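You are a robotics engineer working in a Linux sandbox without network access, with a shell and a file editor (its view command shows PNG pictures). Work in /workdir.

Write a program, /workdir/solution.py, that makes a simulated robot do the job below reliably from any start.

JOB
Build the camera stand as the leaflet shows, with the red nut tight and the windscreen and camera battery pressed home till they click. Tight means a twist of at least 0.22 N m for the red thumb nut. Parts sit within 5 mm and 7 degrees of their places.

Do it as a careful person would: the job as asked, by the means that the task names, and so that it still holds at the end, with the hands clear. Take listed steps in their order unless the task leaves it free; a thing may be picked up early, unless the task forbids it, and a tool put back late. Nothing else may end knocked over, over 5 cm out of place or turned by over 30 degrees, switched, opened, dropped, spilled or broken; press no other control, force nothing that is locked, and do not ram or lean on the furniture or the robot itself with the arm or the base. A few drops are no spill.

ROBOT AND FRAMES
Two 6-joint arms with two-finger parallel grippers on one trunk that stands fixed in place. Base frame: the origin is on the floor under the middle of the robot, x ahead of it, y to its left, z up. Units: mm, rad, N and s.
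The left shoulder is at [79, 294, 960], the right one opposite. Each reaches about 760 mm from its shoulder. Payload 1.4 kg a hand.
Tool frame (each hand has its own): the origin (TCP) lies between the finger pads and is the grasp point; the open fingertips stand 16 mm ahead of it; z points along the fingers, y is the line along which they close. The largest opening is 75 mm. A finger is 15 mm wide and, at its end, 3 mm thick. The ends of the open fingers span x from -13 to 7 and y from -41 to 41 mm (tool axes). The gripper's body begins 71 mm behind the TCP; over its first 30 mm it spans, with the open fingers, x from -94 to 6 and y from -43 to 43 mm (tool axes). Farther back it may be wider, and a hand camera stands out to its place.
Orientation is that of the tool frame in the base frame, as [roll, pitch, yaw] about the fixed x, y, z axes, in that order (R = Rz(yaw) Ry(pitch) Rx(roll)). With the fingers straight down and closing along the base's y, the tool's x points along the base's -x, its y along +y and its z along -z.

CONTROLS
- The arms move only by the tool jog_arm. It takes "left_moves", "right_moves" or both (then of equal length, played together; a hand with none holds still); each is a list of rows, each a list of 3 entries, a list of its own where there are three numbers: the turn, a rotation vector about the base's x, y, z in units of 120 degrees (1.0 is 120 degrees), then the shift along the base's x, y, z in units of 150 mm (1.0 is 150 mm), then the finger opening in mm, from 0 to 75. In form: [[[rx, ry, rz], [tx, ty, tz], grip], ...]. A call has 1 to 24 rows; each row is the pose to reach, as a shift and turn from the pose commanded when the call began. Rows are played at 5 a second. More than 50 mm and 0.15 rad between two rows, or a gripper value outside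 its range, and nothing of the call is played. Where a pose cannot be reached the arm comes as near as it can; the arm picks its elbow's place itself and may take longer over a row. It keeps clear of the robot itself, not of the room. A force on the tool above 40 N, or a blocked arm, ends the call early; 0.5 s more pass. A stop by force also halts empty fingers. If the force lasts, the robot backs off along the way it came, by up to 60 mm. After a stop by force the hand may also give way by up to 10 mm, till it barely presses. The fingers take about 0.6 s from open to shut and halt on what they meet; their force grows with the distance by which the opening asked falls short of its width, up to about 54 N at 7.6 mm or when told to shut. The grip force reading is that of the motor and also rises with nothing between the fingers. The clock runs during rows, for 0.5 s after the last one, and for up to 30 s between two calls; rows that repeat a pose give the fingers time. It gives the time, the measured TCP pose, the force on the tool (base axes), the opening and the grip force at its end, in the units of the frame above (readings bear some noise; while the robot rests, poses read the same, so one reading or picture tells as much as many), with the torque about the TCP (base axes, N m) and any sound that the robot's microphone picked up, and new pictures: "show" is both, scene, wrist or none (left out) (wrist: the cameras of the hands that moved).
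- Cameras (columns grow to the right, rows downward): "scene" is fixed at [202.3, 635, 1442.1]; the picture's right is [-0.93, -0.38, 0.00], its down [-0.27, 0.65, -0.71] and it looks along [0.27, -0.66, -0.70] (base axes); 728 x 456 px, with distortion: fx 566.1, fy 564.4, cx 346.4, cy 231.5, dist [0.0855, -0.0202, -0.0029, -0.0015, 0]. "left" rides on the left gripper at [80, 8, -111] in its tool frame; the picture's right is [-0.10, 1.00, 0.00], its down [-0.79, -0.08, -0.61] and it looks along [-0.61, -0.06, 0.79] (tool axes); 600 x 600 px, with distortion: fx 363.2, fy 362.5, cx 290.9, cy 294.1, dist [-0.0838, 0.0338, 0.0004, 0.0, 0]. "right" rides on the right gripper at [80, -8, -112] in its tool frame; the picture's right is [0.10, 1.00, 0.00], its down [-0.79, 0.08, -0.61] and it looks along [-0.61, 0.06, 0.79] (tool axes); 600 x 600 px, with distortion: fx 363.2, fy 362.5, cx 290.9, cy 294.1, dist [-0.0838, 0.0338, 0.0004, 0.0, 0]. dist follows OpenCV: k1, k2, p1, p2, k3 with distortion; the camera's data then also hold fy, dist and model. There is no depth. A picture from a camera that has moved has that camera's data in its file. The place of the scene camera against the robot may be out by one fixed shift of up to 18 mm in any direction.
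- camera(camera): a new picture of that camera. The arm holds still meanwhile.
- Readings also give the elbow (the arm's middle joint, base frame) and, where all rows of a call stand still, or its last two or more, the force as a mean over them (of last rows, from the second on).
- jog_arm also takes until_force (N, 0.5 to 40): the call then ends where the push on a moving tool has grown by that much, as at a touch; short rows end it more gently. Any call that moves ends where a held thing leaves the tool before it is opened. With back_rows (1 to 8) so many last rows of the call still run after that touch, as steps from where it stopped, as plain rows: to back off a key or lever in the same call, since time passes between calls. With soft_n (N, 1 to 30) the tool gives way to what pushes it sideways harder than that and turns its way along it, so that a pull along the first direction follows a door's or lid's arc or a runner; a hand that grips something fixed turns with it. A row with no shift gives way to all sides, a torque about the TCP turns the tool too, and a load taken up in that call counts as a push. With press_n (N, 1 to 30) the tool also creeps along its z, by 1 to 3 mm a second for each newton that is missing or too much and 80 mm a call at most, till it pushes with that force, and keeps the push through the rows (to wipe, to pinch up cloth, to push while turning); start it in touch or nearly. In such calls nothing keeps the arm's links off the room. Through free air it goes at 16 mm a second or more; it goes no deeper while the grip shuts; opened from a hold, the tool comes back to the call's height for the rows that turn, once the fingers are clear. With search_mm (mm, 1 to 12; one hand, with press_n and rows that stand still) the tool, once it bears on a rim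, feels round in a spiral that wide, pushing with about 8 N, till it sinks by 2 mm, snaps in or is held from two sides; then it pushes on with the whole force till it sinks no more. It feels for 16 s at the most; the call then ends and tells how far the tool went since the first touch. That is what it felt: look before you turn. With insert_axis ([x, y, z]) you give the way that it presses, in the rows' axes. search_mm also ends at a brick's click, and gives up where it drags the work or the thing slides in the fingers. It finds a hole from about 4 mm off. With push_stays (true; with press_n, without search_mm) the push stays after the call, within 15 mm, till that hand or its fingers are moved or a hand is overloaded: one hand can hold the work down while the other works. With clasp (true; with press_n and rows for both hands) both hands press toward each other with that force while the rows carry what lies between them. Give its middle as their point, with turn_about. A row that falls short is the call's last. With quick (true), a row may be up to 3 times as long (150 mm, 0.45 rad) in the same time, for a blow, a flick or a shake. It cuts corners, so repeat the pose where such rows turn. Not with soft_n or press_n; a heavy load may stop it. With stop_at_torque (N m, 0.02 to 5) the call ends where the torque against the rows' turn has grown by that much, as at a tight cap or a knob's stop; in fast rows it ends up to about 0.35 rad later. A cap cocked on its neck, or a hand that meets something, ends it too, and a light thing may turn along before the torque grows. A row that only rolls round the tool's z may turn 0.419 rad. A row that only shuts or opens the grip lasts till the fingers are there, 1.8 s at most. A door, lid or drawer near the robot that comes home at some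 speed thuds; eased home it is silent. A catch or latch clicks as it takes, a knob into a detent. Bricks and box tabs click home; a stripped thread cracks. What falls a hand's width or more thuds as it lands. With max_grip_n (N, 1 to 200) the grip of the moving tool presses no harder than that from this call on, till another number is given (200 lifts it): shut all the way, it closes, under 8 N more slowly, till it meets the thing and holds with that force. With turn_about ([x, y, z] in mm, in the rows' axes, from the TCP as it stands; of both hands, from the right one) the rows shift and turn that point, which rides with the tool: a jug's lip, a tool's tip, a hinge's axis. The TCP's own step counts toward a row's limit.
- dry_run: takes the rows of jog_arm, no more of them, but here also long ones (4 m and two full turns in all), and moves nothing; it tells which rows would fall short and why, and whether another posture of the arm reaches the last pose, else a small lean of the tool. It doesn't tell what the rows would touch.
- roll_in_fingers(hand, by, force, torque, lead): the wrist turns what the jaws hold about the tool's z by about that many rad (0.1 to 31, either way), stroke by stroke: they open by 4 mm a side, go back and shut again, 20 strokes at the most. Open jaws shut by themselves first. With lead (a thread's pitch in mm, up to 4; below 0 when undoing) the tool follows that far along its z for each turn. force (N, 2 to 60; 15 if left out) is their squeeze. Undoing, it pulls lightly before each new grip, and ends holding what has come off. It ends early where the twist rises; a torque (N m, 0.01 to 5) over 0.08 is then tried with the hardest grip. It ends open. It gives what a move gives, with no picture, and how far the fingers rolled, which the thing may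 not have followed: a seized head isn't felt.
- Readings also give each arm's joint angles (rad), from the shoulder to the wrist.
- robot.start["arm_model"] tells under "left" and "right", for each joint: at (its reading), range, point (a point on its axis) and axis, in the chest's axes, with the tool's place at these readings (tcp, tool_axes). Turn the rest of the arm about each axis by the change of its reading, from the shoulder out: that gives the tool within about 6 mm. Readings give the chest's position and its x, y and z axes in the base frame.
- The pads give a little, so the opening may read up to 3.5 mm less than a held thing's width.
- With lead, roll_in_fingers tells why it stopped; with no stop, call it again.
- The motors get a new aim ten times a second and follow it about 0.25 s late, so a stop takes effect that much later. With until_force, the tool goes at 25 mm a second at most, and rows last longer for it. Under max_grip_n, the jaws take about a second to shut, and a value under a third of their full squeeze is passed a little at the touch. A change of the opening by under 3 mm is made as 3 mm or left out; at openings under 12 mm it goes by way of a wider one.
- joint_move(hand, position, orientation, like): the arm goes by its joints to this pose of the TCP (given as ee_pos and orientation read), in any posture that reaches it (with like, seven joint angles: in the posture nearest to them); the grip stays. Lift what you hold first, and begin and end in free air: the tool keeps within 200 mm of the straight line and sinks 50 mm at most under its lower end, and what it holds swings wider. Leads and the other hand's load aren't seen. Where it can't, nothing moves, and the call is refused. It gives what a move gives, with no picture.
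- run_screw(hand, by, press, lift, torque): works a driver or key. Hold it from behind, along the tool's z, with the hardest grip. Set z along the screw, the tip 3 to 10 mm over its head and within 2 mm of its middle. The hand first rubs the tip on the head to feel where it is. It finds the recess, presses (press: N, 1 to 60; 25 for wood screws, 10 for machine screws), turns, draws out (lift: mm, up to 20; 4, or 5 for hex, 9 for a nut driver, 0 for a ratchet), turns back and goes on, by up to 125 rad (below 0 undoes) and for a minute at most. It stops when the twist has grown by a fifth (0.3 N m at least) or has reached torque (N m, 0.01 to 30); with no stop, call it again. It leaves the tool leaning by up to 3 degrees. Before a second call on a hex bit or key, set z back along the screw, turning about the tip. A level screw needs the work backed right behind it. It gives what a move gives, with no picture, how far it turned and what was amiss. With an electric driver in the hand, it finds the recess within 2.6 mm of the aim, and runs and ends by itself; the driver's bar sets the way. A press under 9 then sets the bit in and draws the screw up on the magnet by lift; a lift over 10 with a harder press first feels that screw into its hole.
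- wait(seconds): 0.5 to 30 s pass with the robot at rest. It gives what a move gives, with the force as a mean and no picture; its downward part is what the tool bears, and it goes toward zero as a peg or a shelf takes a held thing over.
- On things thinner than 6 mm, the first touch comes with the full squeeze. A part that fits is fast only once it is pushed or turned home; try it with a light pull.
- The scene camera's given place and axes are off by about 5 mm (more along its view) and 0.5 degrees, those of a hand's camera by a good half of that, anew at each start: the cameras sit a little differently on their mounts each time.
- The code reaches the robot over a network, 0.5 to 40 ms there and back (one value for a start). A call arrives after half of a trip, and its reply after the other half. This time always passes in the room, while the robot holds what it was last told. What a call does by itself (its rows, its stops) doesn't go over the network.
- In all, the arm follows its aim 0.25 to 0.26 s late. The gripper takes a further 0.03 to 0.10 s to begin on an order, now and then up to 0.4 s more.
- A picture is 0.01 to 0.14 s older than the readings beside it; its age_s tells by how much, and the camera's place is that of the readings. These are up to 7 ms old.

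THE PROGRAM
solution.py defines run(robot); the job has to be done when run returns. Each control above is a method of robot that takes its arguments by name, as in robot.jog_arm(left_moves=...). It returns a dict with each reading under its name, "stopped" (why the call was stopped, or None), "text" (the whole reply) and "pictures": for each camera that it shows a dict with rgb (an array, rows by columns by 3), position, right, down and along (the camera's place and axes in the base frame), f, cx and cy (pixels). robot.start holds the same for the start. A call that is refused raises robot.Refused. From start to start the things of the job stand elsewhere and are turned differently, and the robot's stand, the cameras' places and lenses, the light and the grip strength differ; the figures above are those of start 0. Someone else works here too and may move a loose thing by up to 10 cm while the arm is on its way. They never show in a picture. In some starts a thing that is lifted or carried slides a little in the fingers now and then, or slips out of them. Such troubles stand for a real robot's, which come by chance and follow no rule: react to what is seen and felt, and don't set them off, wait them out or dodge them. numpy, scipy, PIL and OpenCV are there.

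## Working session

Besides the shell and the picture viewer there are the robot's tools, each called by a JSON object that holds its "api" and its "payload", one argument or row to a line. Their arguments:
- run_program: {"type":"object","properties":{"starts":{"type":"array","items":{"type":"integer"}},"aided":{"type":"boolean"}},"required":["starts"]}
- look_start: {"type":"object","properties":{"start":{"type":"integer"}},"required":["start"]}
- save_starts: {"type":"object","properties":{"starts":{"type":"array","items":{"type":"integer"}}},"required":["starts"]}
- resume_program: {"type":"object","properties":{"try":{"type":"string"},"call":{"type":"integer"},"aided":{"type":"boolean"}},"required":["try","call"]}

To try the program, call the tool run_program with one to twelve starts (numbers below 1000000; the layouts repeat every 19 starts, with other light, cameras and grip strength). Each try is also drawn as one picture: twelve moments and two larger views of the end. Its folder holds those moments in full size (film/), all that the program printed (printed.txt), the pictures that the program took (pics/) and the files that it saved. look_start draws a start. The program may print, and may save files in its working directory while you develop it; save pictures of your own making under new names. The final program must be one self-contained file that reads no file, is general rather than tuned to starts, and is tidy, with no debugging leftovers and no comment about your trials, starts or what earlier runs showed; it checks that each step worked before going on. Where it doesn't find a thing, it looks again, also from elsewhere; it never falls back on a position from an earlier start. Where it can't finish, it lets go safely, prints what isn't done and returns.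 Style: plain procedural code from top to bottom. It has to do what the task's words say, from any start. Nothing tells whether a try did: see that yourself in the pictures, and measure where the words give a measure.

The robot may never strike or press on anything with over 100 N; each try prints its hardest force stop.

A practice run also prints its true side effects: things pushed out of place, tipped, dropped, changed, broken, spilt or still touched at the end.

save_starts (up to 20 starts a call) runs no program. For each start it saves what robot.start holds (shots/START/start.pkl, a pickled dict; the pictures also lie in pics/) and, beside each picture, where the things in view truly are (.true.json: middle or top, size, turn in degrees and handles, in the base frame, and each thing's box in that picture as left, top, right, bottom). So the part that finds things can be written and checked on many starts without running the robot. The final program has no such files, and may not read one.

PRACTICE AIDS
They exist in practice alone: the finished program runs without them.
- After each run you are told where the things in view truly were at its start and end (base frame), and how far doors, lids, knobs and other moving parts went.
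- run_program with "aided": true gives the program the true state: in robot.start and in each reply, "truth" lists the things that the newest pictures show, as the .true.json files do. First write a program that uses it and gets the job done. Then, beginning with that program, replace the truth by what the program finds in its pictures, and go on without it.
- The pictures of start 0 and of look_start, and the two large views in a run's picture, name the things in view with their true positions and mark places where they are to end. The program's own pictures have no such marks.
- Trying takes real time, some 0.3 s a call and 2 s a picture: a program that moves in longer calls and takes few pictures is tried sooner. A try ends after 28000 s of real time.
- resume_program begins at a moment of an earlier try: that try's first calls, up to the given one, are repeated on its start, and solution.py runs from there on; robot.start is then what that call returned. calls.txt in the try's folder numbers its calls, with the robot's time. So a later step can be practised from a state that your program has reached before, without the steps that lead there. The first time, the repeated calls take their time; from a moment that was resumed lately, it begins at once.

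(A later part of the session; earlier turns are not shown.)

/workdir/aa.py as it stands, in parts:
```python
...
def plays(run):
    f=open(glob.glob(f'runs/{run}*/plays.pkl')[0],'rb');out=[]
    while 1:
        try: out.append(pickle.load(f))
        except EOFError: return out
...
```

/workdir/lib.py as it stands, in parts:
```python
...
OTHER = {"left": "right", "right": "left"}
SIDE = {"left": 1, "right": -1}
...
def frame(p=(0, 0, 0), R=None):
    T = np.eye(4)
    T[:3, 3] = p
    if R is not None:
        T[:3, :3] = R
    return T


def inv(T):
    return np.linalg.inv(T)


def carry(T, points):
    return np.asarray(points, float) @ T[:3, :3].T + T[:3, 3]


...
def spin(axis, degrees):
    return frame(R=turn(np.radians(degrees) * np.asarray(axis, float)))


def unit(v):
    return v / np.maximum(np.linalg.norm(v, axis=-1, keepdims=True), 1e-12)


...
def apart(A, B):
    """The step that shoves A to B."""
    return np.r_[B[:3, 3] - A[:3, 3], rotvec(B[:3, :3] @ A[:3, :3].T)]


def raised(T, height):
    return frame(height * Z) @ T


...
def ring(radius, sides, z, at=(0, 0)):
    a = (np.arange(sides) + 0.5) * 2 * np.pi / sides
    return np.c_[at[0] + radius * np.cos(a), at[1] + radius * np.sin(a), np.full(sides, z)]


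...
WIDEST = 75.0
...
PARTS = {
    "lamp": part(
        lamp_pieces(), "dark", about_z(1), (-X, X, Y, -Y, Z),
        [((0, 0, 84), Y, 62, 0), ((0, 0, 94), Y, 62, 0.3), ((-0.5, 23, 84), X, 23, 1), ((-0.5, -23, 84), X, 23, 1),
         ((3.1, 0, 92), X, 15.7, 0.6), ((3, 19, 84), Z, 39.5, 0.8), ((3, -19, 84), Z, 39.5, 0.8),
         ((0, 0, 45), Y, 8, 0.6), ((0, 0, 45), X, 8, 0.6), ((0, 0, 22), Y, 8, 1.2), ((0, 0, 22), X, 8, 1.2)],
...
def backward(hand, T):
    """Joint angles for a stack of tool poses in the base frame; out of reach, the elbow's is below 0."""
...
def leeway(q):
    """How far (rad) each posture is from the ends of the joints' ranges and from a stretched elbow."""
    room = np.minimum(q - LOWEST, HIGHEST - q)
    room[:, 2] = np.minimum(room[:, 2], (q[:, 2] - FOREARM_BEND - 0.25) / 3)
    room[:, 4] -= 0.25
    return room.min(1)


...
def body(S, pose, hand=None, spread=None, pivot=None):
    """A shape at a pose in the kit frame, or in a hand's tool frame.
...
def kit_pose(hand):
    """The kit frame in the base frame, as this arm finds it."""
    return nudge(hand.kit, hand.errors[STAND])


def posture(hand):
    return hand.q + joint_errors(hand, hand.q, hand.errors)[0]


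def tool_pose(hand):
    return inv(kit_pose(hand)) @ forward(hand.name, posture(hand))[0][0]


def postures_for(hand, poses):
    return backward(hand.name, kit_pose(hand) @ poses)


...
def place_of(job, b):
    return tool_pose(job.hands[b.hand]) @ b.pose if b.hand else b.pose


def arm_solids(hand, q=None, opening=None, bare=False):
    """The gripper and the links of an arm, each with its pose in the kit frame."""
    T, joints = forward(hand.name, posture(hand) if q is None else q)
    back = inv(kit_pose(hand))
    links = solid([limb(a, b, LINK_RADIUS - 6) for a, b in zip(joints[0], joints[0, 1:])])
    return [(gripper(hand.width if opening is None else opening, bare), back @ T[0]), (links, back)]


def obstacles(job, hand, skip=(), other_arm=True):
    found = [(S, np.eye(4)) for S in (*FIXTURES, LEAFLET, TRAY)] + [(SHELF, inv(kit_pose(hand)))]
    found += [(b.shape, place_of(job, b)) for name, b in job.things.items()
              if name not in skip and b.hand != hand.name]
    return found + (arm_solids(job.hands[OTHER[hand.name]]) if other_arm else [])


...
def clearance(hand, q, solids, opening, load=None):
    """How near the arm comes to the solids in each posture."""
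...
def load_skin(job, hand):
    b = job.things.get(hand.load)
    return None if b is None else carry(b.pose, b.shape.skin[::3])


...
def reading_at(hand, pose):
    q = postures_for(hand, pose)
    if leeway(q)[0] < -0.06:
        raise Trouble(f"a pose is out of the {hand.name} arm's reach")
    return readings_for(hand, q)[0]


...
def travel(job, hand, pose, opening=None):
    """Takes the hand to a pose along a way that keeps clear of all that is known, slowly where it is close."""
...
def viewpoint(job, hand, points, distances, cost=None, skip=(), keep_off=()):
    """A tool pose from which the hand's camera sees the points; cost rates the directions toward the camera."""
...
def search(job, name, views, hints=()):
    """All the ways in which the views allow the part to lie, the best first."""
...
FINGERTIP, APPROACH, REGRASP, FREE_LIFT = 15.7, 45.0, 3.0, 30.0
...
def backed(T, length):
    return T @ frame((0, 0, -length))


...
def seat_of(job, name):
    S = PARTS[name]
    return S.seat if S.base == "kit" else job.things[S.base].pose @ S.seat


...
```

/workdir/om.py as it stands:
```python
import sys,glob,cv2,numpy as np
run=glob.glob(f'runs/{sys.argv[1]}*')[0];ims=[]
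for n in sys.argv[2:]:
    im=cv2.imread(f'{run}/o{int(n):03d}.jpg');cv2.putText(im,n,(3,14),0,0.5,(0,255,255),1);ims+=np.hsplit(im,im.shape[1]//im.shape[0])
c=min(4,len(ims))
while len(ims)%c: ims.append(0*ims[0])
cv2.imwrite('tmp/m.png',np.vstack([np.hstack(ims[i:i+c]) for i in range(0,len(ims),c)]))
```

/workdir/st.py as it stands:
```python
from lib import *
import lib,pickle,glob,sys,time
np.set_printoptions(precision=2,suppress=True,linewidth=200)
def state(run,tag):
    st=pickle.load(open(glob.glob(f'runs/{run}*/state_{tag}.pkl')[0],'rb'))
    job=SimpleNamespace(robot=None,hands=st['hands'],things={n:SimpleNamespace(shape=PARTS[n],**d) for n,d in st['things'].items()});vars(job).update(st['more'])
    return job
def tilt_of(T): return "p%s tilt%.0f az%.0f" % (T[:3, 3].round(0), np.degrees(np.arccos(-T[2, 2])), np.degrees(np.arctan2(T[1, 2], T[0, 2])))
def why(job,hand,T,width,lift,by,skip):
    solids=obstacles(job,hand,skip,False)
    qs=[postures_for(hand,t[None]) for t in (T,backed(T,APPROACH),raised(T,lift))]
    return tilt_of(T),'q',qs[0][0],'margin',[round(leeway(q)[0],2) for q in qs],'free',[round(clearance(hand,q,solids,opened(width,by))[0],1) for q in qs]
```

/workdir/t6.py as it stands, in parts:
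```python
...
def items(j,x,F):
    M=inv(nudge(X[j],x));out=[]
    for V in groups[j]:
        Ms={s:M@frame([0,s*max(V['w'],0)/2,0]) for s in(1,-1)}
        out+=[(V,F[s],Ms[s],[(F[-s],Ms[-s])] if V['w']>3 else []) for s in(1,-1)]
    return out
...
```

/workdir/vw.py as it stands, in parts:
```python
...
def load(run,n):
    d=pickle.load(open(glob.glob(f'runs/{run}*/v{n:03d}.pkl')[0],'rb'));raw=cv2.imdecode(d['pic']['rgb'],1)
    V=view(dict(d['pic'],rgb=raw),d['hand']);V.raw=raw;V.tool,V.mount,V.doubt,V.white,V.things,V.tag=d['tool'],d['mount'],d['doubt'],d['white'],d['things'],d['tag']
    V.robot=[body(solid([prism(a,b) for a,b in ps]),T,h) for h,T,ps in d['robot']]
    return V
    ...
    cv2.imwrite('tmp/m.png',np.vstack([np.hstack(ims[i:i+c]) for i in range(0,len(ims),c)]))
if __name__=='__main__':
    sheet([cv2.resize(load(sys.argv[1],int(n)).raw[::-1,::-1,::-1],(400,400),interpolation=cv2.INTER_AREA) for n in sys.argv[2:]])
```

```bash
cd /workdir; sed -n '/STATE battery /,/STATE battery3/p' runs/033_start45/log.txt | cut -c1-230 | head -48; echo; sed -n '/STATE battery /,/STATE battery3/p' runs/033_start46/log.txt | cut -c1-230
```

```text
[362 832s] STATE battery 362
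[362 832s] make_sure battery [730] [1.0, -1.0] calls 0 changed False
[363 842s] take battery right w25.0 slant[0. 0. 0.]0 p[ -22.4 -253.8   21.8] tilt15 az115 grasp [16.3  0.  30.3] [-1.   0.  -0.3]
[366 850s] o110 r kit0.80 (-0.3 1.1 0.9|0.0 -0.1 0.3) battery 0.99/78 (-0.3 0.6 1.4|2.2 0.9 -0.1)
[371 856s] o111 r kit0.77 (-0.7 0.2 -0.3|-0.2 0.1 0.0) battery 0.98/89 (1.4 0.0 -0.9|-0.1 -2.8 -0.2)
[371 856s] put_in battery p[-37.8   1.  228.8] tilt70 az-0
[374 862s] o112 r kit0.00 (-2.0 2.0 -0.3|0.1 0.1 0.4) camera 0.91/280 (0.3 -0.2 -0.2|-0.0 -0.0 -0.1) battery 0.93/90 (-0.1 0.0 0.1|0.2 0.5 -0.1)
[374 862s] misfit 24 (6.3 -2.9 -11.2|0.5 -10.1 -0.4) F [1.4 5.  0.8]
[377 872s] home_in 3 (-0.1 0.8 -1.0|-0.2 -0.1 -0.0)
[378 872s] o113 r kit0.00 (-0.0 0.0 0.1|0.0 -0.0 -0.0) camera 1.00/141 (0.0 -0.0 -0.1|-0.0 0.2 0.4) battery 0.90/87 (-0.0 -0.0 0.0|-0.2 -0.1 -0.1)
[378 872s] misfit 24 (-3.5 0.5 -3.4|-0.5 4.8 0.1) F [0.8 0.6 1.4]
[380 878s] home_in 2 (-0.4 0.5 0.1|0.3 0.4 0.3)
[381 878s] o114 r kit0.00 (-1.1 0.9 -0.2|-0.0 0.0 0.2) camera 0.97/157 (0.2 -0.1 -0.0|0.0 -0.1 0.3) battery 0.91/87 (-0.1 0.0 0.1|-0.0 0.2 -0.1)
[381 878s] misfit 24 (0.5 0.1 0.0|0.5 0.1 0.9) F [-0.2  2.   1.3]
[383 881s]   lean 2 tip [-19.7   2.3 214.4] F [-1.  -0.8  3.2]
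[384 882s]   lean 2 tip [-21.1   1.6 211.4] F [ 1.   0.9 -0. ]
[385 884s]   lean 2 tip [-20.2   1.8 208.6] F [-1.4 -1.6  4.7]
[386 885s]   lean 4 tip [-19.5   2.2 207.8] F [-0.3  1.3  5.6]
[387 887s]   lean 4 tip [-20.7   2.2 202.2] F [-1.4 -3.8  3.3]
[388 889s]   lean 6 tip [-19.8   1.8 200.7] F [-1.1 -0.2  7.4]
[389 890s]   lean 8 tip [-19.7   2.2 199.9] F [-0.6  1.9  9. ]
[390 892s]   lean 10 tip [-20.4   2.2 198.9] F [-0.7  1.6 11.4]
[391 894s]   lean 12 tip [-21.3   1.7 197.1] F [-0.4 -0.6 11.9]
[392 896s]    > jog_arm right {} F [1.2, 2.4, 12.4] T [-0.04, -0.19, 0.1] w 24.2 51.0 | ['heard: snap']
[393 898s] sink 12 reached -3.5 (-1.5 0.9 0.9|-0.7 -0.6 -0.5) F [0.4 1.8 2.7]
[394 898s] o115 r kit0.00 (1.0 -0.6 0.2|0.0 -0.0 -0.1) camera 0.96/174 (-0.2 0.0 0.1|-0.0 0.2 -0.0) battery 1.00/15 (0.0 -0.0 0.0|0.0 -0.0 -0.0)
[394 898s] TROUBLE mount:2379 mount:2229 bring_home:2133 put_in:2015 misfit:2338 misfit:1914 Trouble('the battery does not show in the right hand')
[394 898s] STATE battery1 394
[398 902s] o116 r kit0.00 (0.0 0.0 0.0|0.0 0.0 0.0) battery 0.56/55 (-1.8 -0.0 3.8|-0.1 -0.7 0.5)
[398 902s] hand_over p[-137.7 -213.4   75.8] tilt56 az84
[401 917s] o117 r kit0.77 (-0.9 -0.1 -0.7|-0.3 0.3 -0.0) battery 0.35/54 (0.8 0.1 -1.7|-0.5 0.1 0.0)
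[402 917s] o118 r kit0.78 (-0.3 0.4 0.2|-0.1 0.0 0.1) battery 0.76/95 (6.2 1.2 -6.1|2.6 -7.8 1.2)
[402 917s] take battery left w25.0 slant[0. 0. 0.]0 p[-150.3 -190.2   60.9] tilt62 az-59 grasp [11.   0.  33.4] [-0.9  0.  -0.5]
[405 925s] o119 l kit0.72 (1.2 0.8 -0.6|0.0 -0.1 0.1) battery 0.71/92 (-0.6 2.5 0.3|-0.1 0.5 0.8)
[408 930s] TROUBLE mount:2379 mount:2229 bring_home:2134 regrasp:1878 hand_over:1844 take:1767 Trouble('the left hand did not get hold of the battery')
[408 930s] STATE battery2 408
[414 937s] o120 r kit0.84 (-0.8 0.3 -0.3|-0.1 0.2 0.1) battery 0.72/86 (-0.6 0.0 0.1|0.1 0.9 0.2)
[414 937s] put_aside battery
[419 955s] let_go F [-3.8 -2.   2.1] slack (-1.0 1.3 -0.2|1.1 0.5 -0.5)
[421 958s] hunt battery
[425 968s]   look_at v121 left [-130.6  -61.9    6.5] kit 0.88
[427 971s]   look_at v122 left [-110.    0.   50.] kit 0.88
[430 980s]   look_at v123 right [-120. -200.   50.] kit 0.91
[433 988s]   look_at v124 left [-110.  200.   50.] kit 0.88
[436 998s]   look_at v125 right [ 130. -100.   50.] kit 0.88
[438 1002s]   look_at v126 right [  40. -300.   50.] kit 0.94
[440 1006s]   look_at v127 right [-100. -380.   50.] kit 0.98
[443 1017s]   look_at v128 left [130. 130.  50.] kit 0.94

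[363 866s] STATE battery 363
[363 866s] make_sure battery [220, 166, 153] [1.0, -1.0] calls 0 changed False
[364 873s] take battery right w25.0 slant[0. 0. 0.]0 p[-106.2 -302.6   22.3] tilt15 az-167 grasp [-16.3   0.   30.3] [ 1.   0.  -0.3]
[366 878s] o103 r kit0.79 (-0.1 2.8 0.1|0.2 -0.1 0.3) battery 0.96/78 (-0.6 -0.0 1.1|0.0 3.7 0.3)
[371 885s] o104 r kit0.81 (-0.6 -0.4 -0.8|-0.1 0.2 -0.0) battery 0.85/89 (-0.1 -0.0 0.3|-0.5 0.0 -0.3)
[371 885s] put_in battery p[-39.7   0.6 226.8] tilt77 az-1
[373 891s] o105 r kit0.00 (-1.2 1.3 0.0|0.1 0.0 0.2) camera 1.00/142 (0.1 -0.1 -0.1|0.1 0.1 0.4) battery 0.77/90 (1.3 0.0 -0.4|-0.3 -2.9 -0.4)
[373 891s] misfit 24 (-1.3 -2.0 -12.0|1.4 6.6 0.1) F [2.4 7.  0.7]
[376 901s] home_in 3 (0.2 0.1 0.4|0.3 0.0 -0.3)
[377 901s] o106 r kit0.00 (-0.5 0.6 0.0|0.1 0.0 0.1) camera 1.00/196 (0.0 -0.1 -0.0|-0.0 0.0 -0.2) battery 0.97/89 (-0.0 -0.1 -0.0|-0.2 0.2 -0.0)
[377 901s] misfit 24 (4.6 -0.2 0.4|-0.7 -9.6 0.2) F [2.4 6.2 1. ]
[380 909s] home_in 3 (0.2 -0.2 -0.8|-0.2 -0.0 -0.2)
[381 909s] o107 r kit0.00 (0.7 -0.7 0.0|-0.0 -0.0 -0.1) camera 1.00/141 (-0.1 0.1 -0.1|-0.0 -0.1 0.1) battery 0.89/74 (0.7 -0.0 -0.6|-0.3 -1.3 -0.4)
[381 909s] misfit 24 (-0.0 0.4 -1.4|0.4 4.5 -0.7) F [-0.3  0.   1.9]
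[384 917s] home_in 3 (-1.2 -0.5 -1.7|-0.4 0.2 -0.0)
[385 917s] o108 r kit0.00 (-0.7 0.8 0.1|0.1 0.0 0.1) camera 0.99/141 (0.1 -0.1 -0.1|0.0 0.1 0.2) battery 0.72/90 (1.2 0.0 -0.2|-0.2 -2.8 -0.4)
[385 917s] misfit 24 (-4.8 -1.3 -1.9|0.3 5.0 -0.2) F [-0.3 -0.8  1.7]
[387 921s]   lean 2 tip [-15.7   1.3 215.1] F [-0.9  0.1  2.9]
[388 922s]   lean 2 tip [-16.    0.2 211.4] F [0.4 0.3 0.4]
[389 924s]   lean 2 tip [-15.6   0.7 208.3] F [0.3 2.4 5.2]
[390 925s]   lean 4 tip [-14.8   0.6 207.6] F [-0.3  2.   5.5]
[391 927s]   lean 4 tip [-16.1   0.8 202. ] F [-2.4 -4.8  3.5]
[392 929s]   lean 6 tip [-15.9   1.  201. ] F [-1.1 -0.6  7.5]
[393 931s]   lean 8 tip [-15.3   1.4 199.9] F [-3.3 -3.7  8.3]
[394 932s]   lean 10 tip [-15.4   0.9 199.1] F [-1.8  1.6  9.2]
[395 934s]   lean 10 tip [-16.    0.6 196.9] F [-0.2  3.  11.8]
[396 935s]   lean 12 tip [-16.4   0.9 196.7] F [ 0.1  3.1 12. ]
[397 937s]   lean 12 tip [-17.5  -0.2 194.5] F [-1.5 -2.6 11.2]
[398 938s]   lean 14 tip [-17.5  -0.2 194.4] F [-2.  -3.8 11.2]
[399 940s]    > jog_arm right {} F [1.4, 3.0, 13.5] T [-0.04, -0.18, 0.03] w 24.2 57.0 | ['heard: snap']
[400 943s] sink 15 reached -7.1 (-0.1 -0.4 -2.1|-1.0 -5.1 0.2) F [-4.1 -7.1 -0.7]
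[401 943s] o109 r kit0.00 (0.7 -0.2 0.3|0.1 -0.1 -0.1) camera 0.96/173 (-0.2 -0.1 0.0|0.0 0.2 0.1) battery 1.00/16 (-0.0 0.0 -0.0|-0.1 0.3 0.2)
[401 943s] TROUBLE mount:2379 mount:2229 bring_home:2133 put_in:2015 misfit:2338 misfit:1914 Trouble('the battery does not show in the right hand')
[401 943s] STATE battery1 401
[405 947s] o110 r kit0.00 (0.0 0.0 0.0|0.0 0.0 0.0) battery 0.72/79 (-1.0 0.1 -0.9|-1.0 2.2 0.6)
[405 947s] set_down [-130.  -60.    0.]
[408 964s] o111 r kit0.67 (-0.2 2.4 3.4|0.6 0.1 0.1) battery 0.33/54 (0.7 0.1 -0.6|-0.4 -0.5 -0.4)
[409 964s] o112 r kit0.68 (-0.3 0.5 0.3|0.1 0.1 -0.0) battery 0.73/83 (-0.0 -0.1 3.2|0.2 -1.6 0.3)
[411 971s]    > jog_arm right {} F [-5.5, 2.2, 15.1] T [-1.72, -0.94, -0.04] w 24.2 56.9 | ['stops so far: 1, the hardest at 44 N', 'stopped in row 12 (right hand): the force on the tool passed its limit at 44 N (the readings are 
[411 971s] TROUBLE mount:2379 mount:2229 bring_home:2134 regrasp:1880 set_down:1834 glide:863 play:2301 play:833 Trouble('the right arm was stopped: stopped in row 12 (right hand): the force on the tool passed its limit at 44 N (t
[411 971s] STATE battery2 411
[412 972s]    > jog_arm left {} F [-3.7, -1.6, -2.3] T [0.01, -0.01, 0.02] w 48.8 0.0 | ['stops so far: 1, the hardest at 44 N']
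[413 972s]    > jog_arm right {} F [-5.2, 1.8, 15.5] T [-1.75, -0.98, 0.01] w 24.2 57.0 | ['stops so far: 1, the hardest at 44 N']
[414 972s] o113 r kit0.67 (0.5 1.2 1.3|0.3 -0.2 0.1) battery 0.73/83 (0.8 -0.0 -0.8|-0.1 -0.3 -0.1)
[414 972s] put_aside battery
[414 972s] TROUBLE mount:2379 mount:2224 recover:2215 put_aside:2202 travel:952 Trouble('no free way for the right arm')
[414 972s] STATE battery3 414
```

```bash
cd /workdir; cat > tmp/w.py <<'E'
import glob,re,sys
for run in sys.argv[1:]:
  for d in sorted(glob.glob(f'runs/{run}*')):
    L=open(d+'/log.txt').read().split('\n');out=[]
    for i,l in enumerate(L):
        if ' put_in ' in l:
            o=next((m for m in L[i+1:i+4] if re.search(r'\] o\d+',m)),None)
            if o and o.count('kit')<2: out.append(l.split()[3]+':'+re.search(r'tilt\d+ az\S+',l).group()+' '+o.split()[3])
    print(d[5:],out)
E
python tmp/w.py 029 033; python om.py 033_start46 104 105 106 107 108 109
```

```text
029_start23 []
029_start24 []
029_start26 []
029_start28 []
029_start30 []
029_start31 []
029_start32 []
029_start33 []
029_start34 []
029_start35 []
029_start36 []
029_start37 []
033_start38 []
033_start39 ['windscreen:tilt76 az1 r', 'arm:tilt45 az2 l']
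033_start40 []
033_start41 ['windscreen:tilt56 az-29 r']
033_start42 []
033_start43 []
033_start44 []
033_start45 ['battery:tilt70 az-0 r']
033_start46 ['windscreen:tilt76 az0 r', 'battery:tilt77 az-1 r']
033_start47 []
033_start48 ['microphone:tilt56 az14 r']
033_start49 []
```

View /workdir/tmp/m.png

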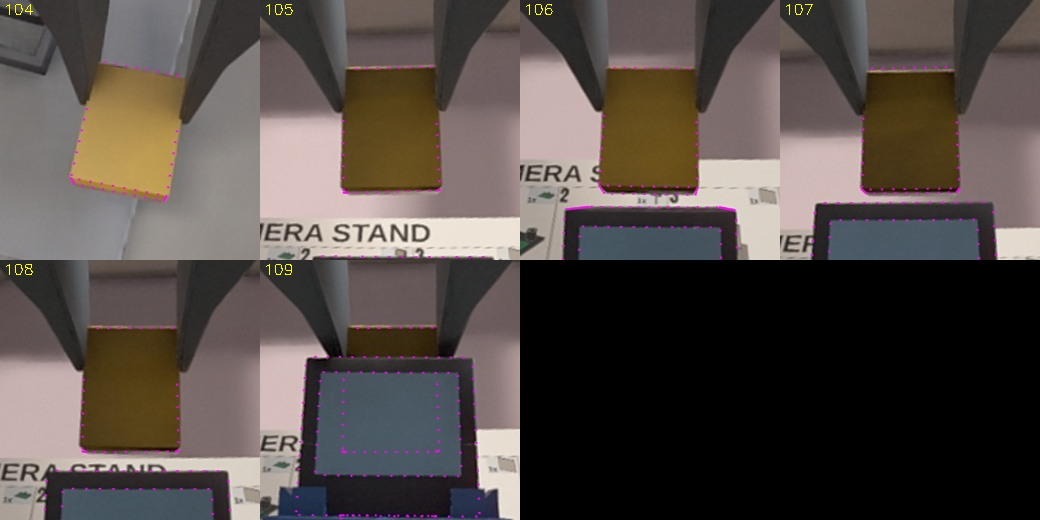

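```bash
cd /workdir; cat > wv.py <<'E'
"""watcher test: rebuild the state at the first observation of each put_in"""
from st import *
from vw import load
import re
def cases(run):
  for d in sorted(glob.glob(f'runs/{run}*')):
    L=open(d+'/log.txt').read().split('\n')
    for i,l in enumerate(L):
        if ' put_in ' in l:
            o=next((m for m in L[i+1:i+4] if re.search(r'\] o\d+',m)),None)
            if o: yield d[5:],l.split()[3],int(o.split()[2][1:])-(o.count('kit')-1),o.count('kit')
def at(run,name,n):
    job=state(run,name);V=load(run,n);hand=job.hands[V.hand]
    for k,(h,pose,place) in V.things.items(): job.things[k]=body(PARTS[k],pose,h)
    def put(hand,T):
        hand.read=reading_at(hand,T);hand.q=backward(hand.name,hand.read)[0];hand.aim=hand.read
    put(hand,V.tool);hand.load=name;hand.width=20
    w=job.hands[OTHER[hand.name]];put(w,inv(kit_pose(w)) @ frame((290, 420 * SIDE[w.name], 1010)) @ spin(Y, 180));w.width=w.grip=75
    return job,hand
if __name__=='__main__':
  lib.play=lambda *a,**k:None
  for run,name,n,k in cases('033'):
    if k==2: continue
    job,hand=at(run,name,n);out=[]
    for by in (22,15,8,0):
        g=lib.grown;lib.grown=lambda S,_:g(S,by)
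        S, watcher, tool = PARTS[name], job.hands[OTHER[hand.name]], tool_pose(hand)
        entry = raised(seat_of(job, name), S.depth);sight = unit((tool @ hand.mount)[:3, 3] - entry[:3, 3])
        keep_off = [(g(p, by), pose) for T in (tool, raised(tool, -S.depth - 20), backed(raised(tool, -S.depth - 20), APPROACH)) for p, pose in arm_solids(hand, postures_for(hand, T)[0], WIDEST)]
        lib.grown=g;watcher.shunned=[]
        try:
            T=viewpoint(job, watcher, carry(entry, np.vstack([ring(8, 6, 3), ring(8, 6, 15)])), (190, 230, 280),lambda back: 2.5 * np.abs(back @ sight) + 2 * np.abs(back[:, 2] - 0.42), (name,), keep_off)
            r=str(((T@watcher.mount)[:3,3]-entry[:3,3]).round())
            travel(job,watcher,T,WIDEST);out.append(r+' ok')
        except Trouble as e: out.append(r+' '+str(e)[:11])
    print(run,name,hand.name,out)
E
python wv.py
```

```text
Traceback (most recent call last):
  File "/workdir/wv.py", line 32, in <module>
    T=viewpoint(job, watcher, carry(entry, np.vstack([ring(8, 6, 3), ring(8, 6, 15)])), (190, 230, 280),lambda back: 2.5 * np.abs(back @ sight) + 2 * np.abs(back[:, 2] - 0.42), (name,), keep_off)
  File "/workdir/lib.py", line 1065, in viewpoint
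    raise Trouble(f"the {hand.name} camera finds no place to look from")
lib.Trouble: the left camera finds no place to look from

During handling of the above exception, another exception occurred:

Traceback (most recent call last):
  File "/workdir/wv.py", line 35, in <module>
    except Trouble as e: out.append(r+' '+str(e)[:11])
                                    ^
NameError: name 'r' is not defined
```

```bash
cd /workdir; sed -i 's/lib.grown=g;watcher.shunned=\[\]/lib.grown=g;watcher.shunned=[];r=""/' wv.py; python wv.py; grep -h "other arm" runs/02[6-9]*/log.txt runs/03*/log.txt | cut -c1-420 | head -5
```

```text
033_start39 windscreen right [' the left ca', '[-194.  194.   67.] ok', '[ -0. 254. 127.] ok', '[ -0. 254. 127.] ok']
033_start39 arm left [' the right c', '[  -0. -274.   67.] ok', '[  -0. -274.   67.] ok', '[  -0. -274.   67.] ok']
033_start41 windscreen right [' the left ca', ' the left ca', ' the left ca', '[-48.  83. 272.] ok']
033_start45 battery right [' the left ca', '[-71. 265.  67.] ok', '[ -0. 254. 127.] ok', '[ -0. 254. 127.] ok']
033_start46 windscreen right [' the left ca', '[-71. 264.  67.] ok', '[-71. 264.  67.] ok', '[-66. 245. 127.] ok']
033_start46 battery right [' the left ca', ' the left ca', '[-71. 265.  67.] ok', '[-71. 265.  67.] ok']
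033_start48 microphone right [' the left ca', '[-137.  237.   67.] ok', '[-137.  237.   67.] ok', '[-127.  220.  127.] ok']
[90 290s]    > jog_arm right {} F [-7.6, -7.1, -2.1] T [0.03, -0.05, 0.03] w 54.2 17.8 | ['right hand out of reach, approached as far as the arm can: row 4 (row 4: the arm would meet the other arm; short by 3.0 mm and 0.0 rad)']
[91 292s]    > jog_arm right {} F [2.1, 1.9, 1.3] T [-0.01, 0.05, 0.04] w 54.2 18.0 | ['right hand out of reach, approached as far as the arm can: row 7 (row 7: the arm would meet the other arm; short by 4.0 mm and 0.0 rad)']
[92 293s]    > jog_arm right {} F [-0.7, -0.2, 1.7] T [-0.04, 0.05, 0.01] w 54.2 18.2 | ['right hand out of reach, approached as far as the arm can: row 6 (row 6: the arm would meet the other arm; short by 3.0 mm and 0.0 rad)']
[95 295s]    > jog_arm right {} F [4.0, 2.7, -0.3] T [-0.04, 0.09, 0.05] w 54.2 17.8 | ['right hand out of reach, approached as far as the arm can: row 4 (row 4: the arm would meet the other arm; short by 4.0 mm and 0.0 rad)']
[96 297s]    > jog_arm right {} F [0.9, 0.3, 2.1] T [-0.04, 0.1, 0.0] w 54.2 18.0 | ['right hand out of reach, approached as far as the arm can: row 6 (row 6: the arm would meet the other arm; short by 4.0 mm and 0.0 rad)']
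```

```bash
cd /workdir; grep -B7 -A12 "TROUBLE.*post does not show" runs/033_start47/log.txt | cut -c1-200; echo;  grep -B6 -A8 "TROUBLE.*get hold" runs/033_start48/log.txt | cut -c1-200; echo; grep -B4 -A5 "TROUBLE.*slipped" runs/033_start4[15]/log.txt | cut -c24-220
```

```text
[214 466s]   lean 2 tip [65.9 -2.1 42.7] F [-1.3  0.3  1.5]
[215 467s] shake 2 slack (-3.8 1.0 -4.0|0.6 1.1 -0.1) F [ 1.4 -0.6 -3.7]
[216 473s]   lean 2 tip [65.2 -0.6 43.2] F [ 3.7 -2.1 -1.9]
[217 474s] shake 3.5 slack (-3.1 1.0 -4.0|0.5 1.1 -0.6) F [ 2.  -0.7 -1.3]
[218 479s]   lean 2 tip [64.8 -2.1 43.3] F [ 4.4 -1.5 -1.1]
[220 481s] sink 8 reached 36.3 (1.5 -0.8 36.4|-0.8 -0.7 0.4) F [ 2.1 -0.3 -0.2]
[223 483s] o072 l kit1.00 (0.3 0.7 -0.5|0.1 0.1 0.1) r kit0.70 (-0.2 0.3 -0.2|-0.0 0.0 -0.0) post 0.54/452 (0.6 0.1 -0.5|1.0 0.2 0.5)
[223 483s] TROUBLE mount:2379 mount:2229 bring_home:2133 put_in:2007 line_up:1924 misfit:2338 misfit:1914 Trouble('the post does not show in the left hand')
[223 483s] STATE post1 223
[227 490s] o073 l kit0.00 (0.0 0.0 0.0|0.0 0.0 0.0) post 0.94/130 (-0.1 -0.0 0.2|0.1 0.4 0.1)
[227 490s] put_in post p[ 58.4   0.4 103.4] tilt71 az-1
[232 502s] o075 l kit1.00 (-0.2 -0.7 0.1|-0.0 -0.0 -0.1) r kit0.78 (-0.2 0.4 -0.1|0.0 -0.0 0.0) post 0.86/464 (0.1 0.1 -0.0|0.2 0.0 0.0)
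[232 502s] misfit 41.3 (7.9 -0.4 -8.5|-0.2 -1.7 1.7) F [-0.6  0.3  0.8]
[235 510s] home_in 3 (0.3 -0.2 -0.2|-0.1 -0.2 -0.0)
[237 510s] o077 l kit1.00 (0.2 1.3 -0.1|0.1 0.0 0.2) r kit0.80 (-0.2 0.3 -0.0|0.0 -0.0 0.0) post 0.89/445 (-0.0 -0.0 0.0|0.0 -0.1 -0.0)
[237 510s] misfit 41.3 (0.4 -0.7 -1.0|-0.2 -0.2 -0.2) F [0.1 0.1 0.6]
[239 514s]   lean 2 tip [70.1  0.8 39.5] F [-4.6  1.4  7.5]
[240 516s]   lean 4 tip [67.8 -1.1 39.3] F [ 3.7 -0.9 -3.8]
[241 518s]   lean 6 tip [66.9 -1.1 38.8] F [ 2.6 -0.5  1.1]
[242 520s]   lean 8 tip [66.5 -1.2 38.1] F [2.1 0.8 3.3]

[67 154s] o020 l kit0.83 (0.5 2.0 -1.0|0.1 0.1 0.1) r kit0.77 (0.2 -0.6 -0.1|-0.0 -0.0 -0.0) lamp 0.94/602 (0.0 -0.0 0.0|-0.0 -0.0 -0.0)
[67 154s] DONE lamp offset 0.4 mm 1.1 deg
[67 154s] STATE diffuser 67
[67 154s] make_sure diffuser [180] [] calls 0 changed False
[68 162s] take diffuser right w55.0 slant[0. 0. 0.]0 p[  18.9 -254.8   50.7] tilt62 az-0 grasp [-11.    0.   50.3] [ 0.9  0.  -0.5]
[70 168s] o021 r kit0.72 (0.1 1.7 -0.3|-0.0 0.1 0.4) diffuser 0.75/122 (0.8 0.1 -0.3|0.2 1.0 0.8)
[74 177s] TROUBLE mount:2379 mount:2229 bring_home:2129 pick_up:1819 take:1767 Trouble('the right hand did not get hold of the diffuser')
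[74 177s] STATE diffuser1 74
[78 182s] hunt diffuser
[81 192s]   look_at v022 right [  27.1 -255.3   26. ] kit 0.74
[81 192s]   adopt diffuser [  32.2 -257.7   28.9] up [-0.   0.1  1. ] 0.95 0.90 129 [118]
[83 196s]   look_at v023 right [  31.9 -259.1   24.2] kit 0.74
[83 196s]   adopt diffuser [  31.9 -257.5   29.5] up [-0.1  0.2  1. ] 0.85 0.97 312 [221]
[83 196s] make_sure diffuser [221] [] calls 0 changed False
[83 196s] take diffuser right w3.0 slant[0. 0. 0.]0 p[  32.9 -261.2   48.2] tilt24 az98 grasp [ 0.  -0.7 44.6] [ 0.   0.3 -1. ]

t-[488 1101s] o132 l kit0.83 (-0.1 0.3 -0.6|0.0 0.0 -0.0) camera 0.93/269 (0.1 -0.1 -0.2|0.0 0.0 -0.0)
t-[493 1108s] o133 l kit0.78 (-1.0 -0.4 -1.6|0.0 0.0 -0.2) camera 0.83/281 (-0.0 -0.0 0.0|0.1 0.0 0.1)
t-[493 1108s] set_down [-70. 160.   0.]
t-[494 1114s]    > jog_arm left {} F [0.7, -1.1, 0.1] T [0.02, 0.0, -0.03] w 0.0 46.0 | ['heard: thud', 'stopped in row 11 (left hand): the held thing left the tool; the commanded pose is now the m
t:[494 1114s] TROUBLE mount:2379 mount:2229 bring_home:2134 regrasp:1880 set_down:1831 travel:960 play:2301 play:829 Trouble('the camera slipped out of the left hand')
t-[494 1114s] STATE camera1 494
t-[498 1119s] hunt camera
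t-[501 1128s]   look_at v134 right [ -45.2 -196.8   50. ] kit 0.89
t-[501 1128s]   adopt camera [  -1.4 -138.5   20.4] up [0. 1. 0.] 0.75 0.85 305 [339, 319, 304]
t-[503 1137s]   look_at v135 right [  -5.9 -139.2   22. ] kit 0.76

t-[23 80s] o009 r kit0.84 (1.0 0.6 0.9|0.2 -0.3 0.1) lamp 0.95/305 (0.0 -0.0 -0.0|-0.0 0.0 -0.0)
t-[29 87s] o010 r kit0.84 (0.3 -1.5 -1.0|0.1 -0.1 -0.1) lamp 0.94/254 (-0.0 0.0 0.1|0.0 -0.0 0.0)
t-[29 87s] hand_over p[-118.6 -296.9  141. ] tilt61 az87
t-[30 90s]    > jog_arm right {} F [8.3, 3.0, -1.0] T [-0.03, 0.06, 0.04] w 0.0 37.0 | ['stopped in row 4 (right hand): the held thing left the tool; the commanded pose is now the measured one']
t:[30 90s] TROUBLE mount:2379 mount:2229 bring_home:2134 regrasp:1878 hand_over:1842 travel:960 play:2301 play:829 Trouble('the lamp slipped out of the right hand')
t-[30 90s] STATE lamp1 30
t-[34 94s] hunt lamp
t-[36 99s]   look_at v011 right [ 132.2 -130.    50. ] kit 0.85
t-[36 99s]   adopt lamp [ 128.8 -139.9   19.8] up [0.9 0.4 0.2] 0.76 0.99 366 [433]
t-[38 103s]   look_at v012 right [ 147.7 -153.6   21.8] kit 0.86
```

```bash
cd /workdir; sed -n '/STATE post /,/DONE post/p' runs/033_start47/log.txt | cut -c1-200 | awk 'NR<=14 || NR>=34'; python om.py 033_start47 66 68 70 72; cp tmp/m.png tmp/m1.png; python om.py 033_start48 21; cat > tmp/w.py <<'E'
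import pickle,glob,numpy as np,sys
sys.path.insert(0,'.')
from st import *
def rows(f):
    with open(f,'rb') as h:
        while True:
            try: yield pickle.load(h)
            except EOFError: return
job=state('033_start48','diffuser1');h=job.hands['right']
for r in rows('runs/033_start48/plays.pkl'):
    if 68<=r['call']<=78 and r['hand']=='right':
        h.q=backward('right',r['read'])[0];print(r['call'],tool_pose(h)[:3,3],r['force'],r['width'],apart(r['read'],r['aim'])[:3])
E
python tmp/w.py
```

```text
[194 426s] STATE post 194
[194 426s] make_sure post [464] [1.0, -1.0] calls 0 changed False
[194 426s] take post left w20.0 slant[0. 0. 0.]0 p[102.1 174.9  96.2] tilt75 az0 grasp [ 2.6  0.  95.7] [-1.   0.  -0.3]
[196 434s] o063 l kit0.76 (0.4 -2.3 1.1|-0.3 -0.2 -0.3) post 0.96/252 (0.1 -0.0 -0.0|-0.0 -0.1 0.0)
[201 441s] o064 l kit1.00 (-0.3 -0.0 -0.6|-0.0 0.1 -0.0) post 0.87/133 (-0.0 0.0 0.1|0.0 -0.1 -0.0)
[201 441s] put_in post p[ 60.5   0.1 102.7] tilt72 az-0
[205 451s] o066 l kit1.00 (-0.1 0.4 -0.4|0.1 0.1 0.0) r kit0.72 (0.8 -0.8 -0.3|-0.2 0.1 -0.3) post 0.69/378 (0.1 -0.0 0.2|-0.1 -0.1 -0.0)
[205 451s] misfit 41.3 (0.8 -0.9 -6.8|-0.4 0.8 -0.9) F [-0.2 -0.1  0.5]
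[207 457s] home_in 2 (0.5 -0.1 -0.9|-0.2 -0.1 -0.2)
[209 457s] o068 l kit1.00 (0.3 0.8 0.2|0.0 -0.0 0.1) r kit0.73 (0.2 -0.3 -0.1|-0.0 0.1 -0.1) post 0.67/382 (0.1 -0.0 -0.1|0.2 0.0 0.1)
[209 457s] misfit 41.3 (0.8 -0.5 -1.3|-0.2 -0.4 -0.4) F [-0.3  0.7  0.8]
[210 461s] home_in 1 (0.6 -0.3 0.4|0.1 -0.3 0.0)
[212 461s] o070 l kit1.00 (-0.1 -0.8 0.1|-0.1 -0.0 -0.1) r kit0.72 (0.1 0.1 -0.1|-0.0 0.0 -0.1) post 0.66/381 (3.8 0.0 1.4|-0.1 -0.0 -0.1)
[212 461s] misfit 41.3 (-0.2 0.3 0.7|0.2 0.0 -0.1) F [-3.3  1.1  1.1]
[242 520s]   lean 8 tip [66.5 -1.2 38.1] F [2.1 0.8 3.3]
[244 524s] sink 7 reached 30.5 (3.4 0.1 32.1|-0.7 -1.2 0.3) F [ 0.   0.7 -0.1]
[246 524s] o079 l kit0.93 (0.3 0.6 0.6|0.0 -0.1 0.1) r kit0.75 (-0.1 0.2 -0.0|-0.0 0.0 -0.0) post 0.87/421 (-0.1 -0.0 0.0|0.1 -0.0 -0.0)
[246 524s] misfit 0 (1.1 0.8 -32.8|0.7 -2.5 -0.3) F [ 0.   0.7 -0.1]
[246 524s] let_go F [ 0.   0.7 -0.1] slack (-1.5 -0.2 -1.6|0.0 0.4 -0.2)
[250 528s] o081 l kit1.00 (-0.2 0.8 -0.1|0.1 0.0 0.1) r kit0.79 (0.0 0.3 -0.0|-0.0 -0.0 0.0) post 0.89/563 (0.0 -0.1 -0.0|0.0 -0.0 -0.4)
[250 528s] DONE post offset 0.9 mm 0.3 deg
69 [ -22.27 -256.48   71.57] [0.35 0.45 2.89] 69.6 [ 1.4   2.53 -0.2 ]
71 [  -6.44 -249.69   55.19] [-1.98 -1.08  3.83] 69.6 [1.43 0.47 0.66]
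72 [  15.51 -251.91   52.84] [-3.01  0.45  2.23] 69.6 [-1.55 -1.22 -3.43]
73 [  14.47 -252.49   51.05] [-1.2  1.9  9. ] 69.6 [-3.53 -2.31 -5.72]
74 [  14.96 -244.53   50.8 ] [-1.93  2.12  8.02] 0.4 [ -4.13 -10.21  -5.52]
76 [  15.24 -244.05   51.3 ] [-2.1 -0.5 -1. ] 0.4 [-0.3 -0.7 -0.5]
77 [  15.24 -244.55   51.  ] [-3.19  0.42  0.18] 8.8 [-0.3 -0.2 -0.2]
78 [ -26.45 -241.2    64.79] [ 3.5 -1.1 -5. ] 8.8 [-0.5   0.26  2.06]
```

View /workdir/tmp/m1.png

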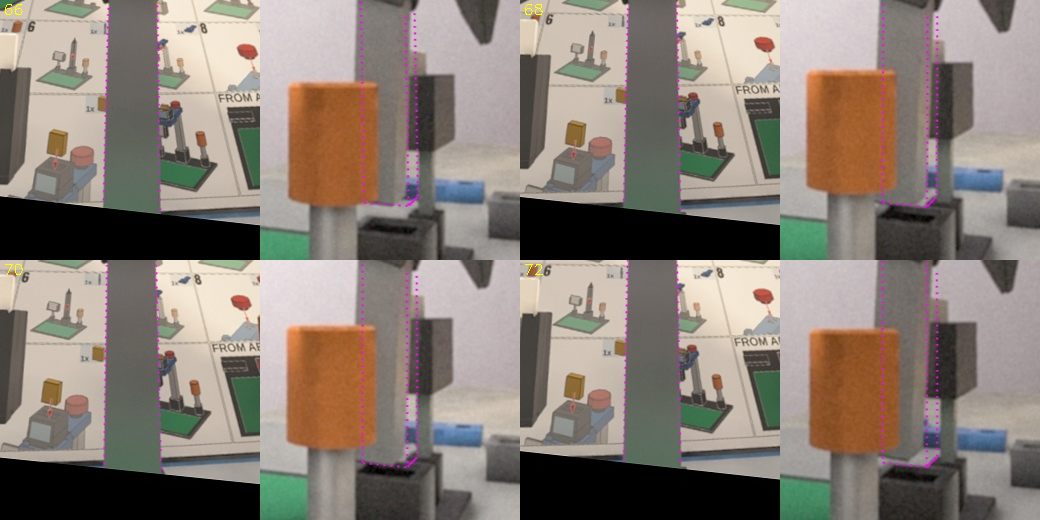

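View /workdir/tmp/m.png

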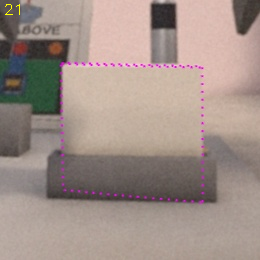

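```bash
cd /workdir; cat > tmp/q.py <<'E'
import sys;sys.path.insert(0,'.')
from st import *
import re
np.set_printoptions(precision=1)
R={}
for d in sorted(glob.glob('runs/029*')+glob.glob('runs/033*')):
    L=open(d+'/log.txt').read().split('\n');j=state(d[5:],'lamp')
    for name in ('diffuser','microphone','post'):
        i=next(i for i,l in enumerate(L) if f' take {name} ' in l);n=int(re.search(r'\] o(\d+)',L[i+1]).group(1))
        v=pickle.load(open(f'{d}/v{n:03d}.pkl','rb'));S=PARTS[name];nom=frame(S.holder[:3]);p=S.middle*[1,1,1.5]
        R.setdefault(name,[]).append(np.r_[carry(j.things[name].pose,p)-carry(nom,p),carry(v['things'][name][2],p)-carry(nom,p)])
for k,a in R.items(): a=np.array(a);print(k,'mean',a.mean(0),'sd',a.std(0),'max',abs(a).max(0))
E
python tmp/q.py
```

```text
diffuser mean [-0.1 -0.2  0.2 -0.4 -0.4 -6. ] sd [ 0.3  0.4  0.2  1.5  0.4 11.1] max [ 0.6  1.3  0.8  4.9  1.2 25.4]
microphone mean [-0.3 -0.   0.1 -0.3 -0.1  0.2] sd [0.3 0.3 0.  1.5 0.5 0.1] max [0.7 0.6 0.2 3.  1.  0.5]
post mean [-0.4  0.1  0.4  1.3  0.   0.2] sd [0.3 0.3 0.6 1.  0.2 0.2] max [1.  0.8 2.7 3.  0.7 0.8]
```

```bash
cd /workdir; cat > tmp/q.py <<'E'
import sys;sys.path.insert(0,'.')
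from st import *
for tag in ('battery2','battery3','battery4'):
  job=state('033_start46',tag);h=job.hands['right']
  print(tag,tilt_of(tool_pose(h)),posture(h),leeway(posture(h)[None]),h.load,carry(place_of(job,job.things['battery']),PARTS['battery'].corners)[:,2].min())
  print([ (round(leeway(postures_for(h,raised(tool_pose(h),z)))[0],2)) for z in (5,10,20,34)],clearance(h,posture(h)[None],obstacles(job,h),h.width,load_skin(job,h)))
E
python tmp/q.py; sed -n '/STATE battery3/,$p' runs/033_start46/log.txt | cut -c1-200 | head -8
```

```text
battery2 p[-101. -100.   71.] tilt78 az121 [ 0.51  1.09  1.2   1.04  0.21 -1.77] [-0.08] battery 52.10449821223498
[np.float64(-0.08), np.float64(-0.08), np.float64(-0.08), np.float64(-0.08)] [-12.4]
battery3 p[-103.  -99.   70.] tilt77 az121 [ 0.51  1.09  1.21  1.03  0.22 -1.78] [-0.07] battery 48.32954084486072
[np.float64(-0.07), np.float64(-0.07), np.float64(-0.07), np.float64(-0.07)] [-11.9]
battery4 p[-104.  -99.   68.] tilt76 az122 [ 0.51  1.1   1.19  1.07  0.23 -1.8 ] [-0.06] battery 46.288380566652265
[np.float64(-0.06), np.float64(-0.06), np.float64(-0.06), np.float64(-0.06)] [-11.87]
[414 972s] STATE battery3 414
[415 974s]    > jog_arm left {} F [3.8, 1.2, 1.8] T [0.04, 0.03, 0.02] w 48.8 0.1 | ['stops so far: 1, the hardest at 44 N']
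[416 975s]    > jog_arm right {} F [-4.7, 2.4, 16.2] T [-1.87, -1.03, -0.02] w 24.2 57.1 | ['stops so far: 1, the hardest at 44 N']
[417 975s] o114 r kit0.73 (-0.4 0.7 0.1|-0.0 0.0 0.1) battery 0.73/83 (0.2 -0.0 -0.1|-0.0 -0.2 -0.0)
[417 975s] put_in battery p[-81.9   2.3 225.6] tilt70 az5
[417 975s] TROUBLE mount:2379 mount:2229 bring_home:2133 put_in:2004 travel:952 Trouble('no free way for the right arm')
[417 975s] STATE battery4 417
[418 976s]    > jog_arm left {} F [-3.4, -1.1, -1.6] T [0.01, -0.03, 0.0] w 48.8 0.0 | ['stops so far: 1, the hardest at 44 N']
```

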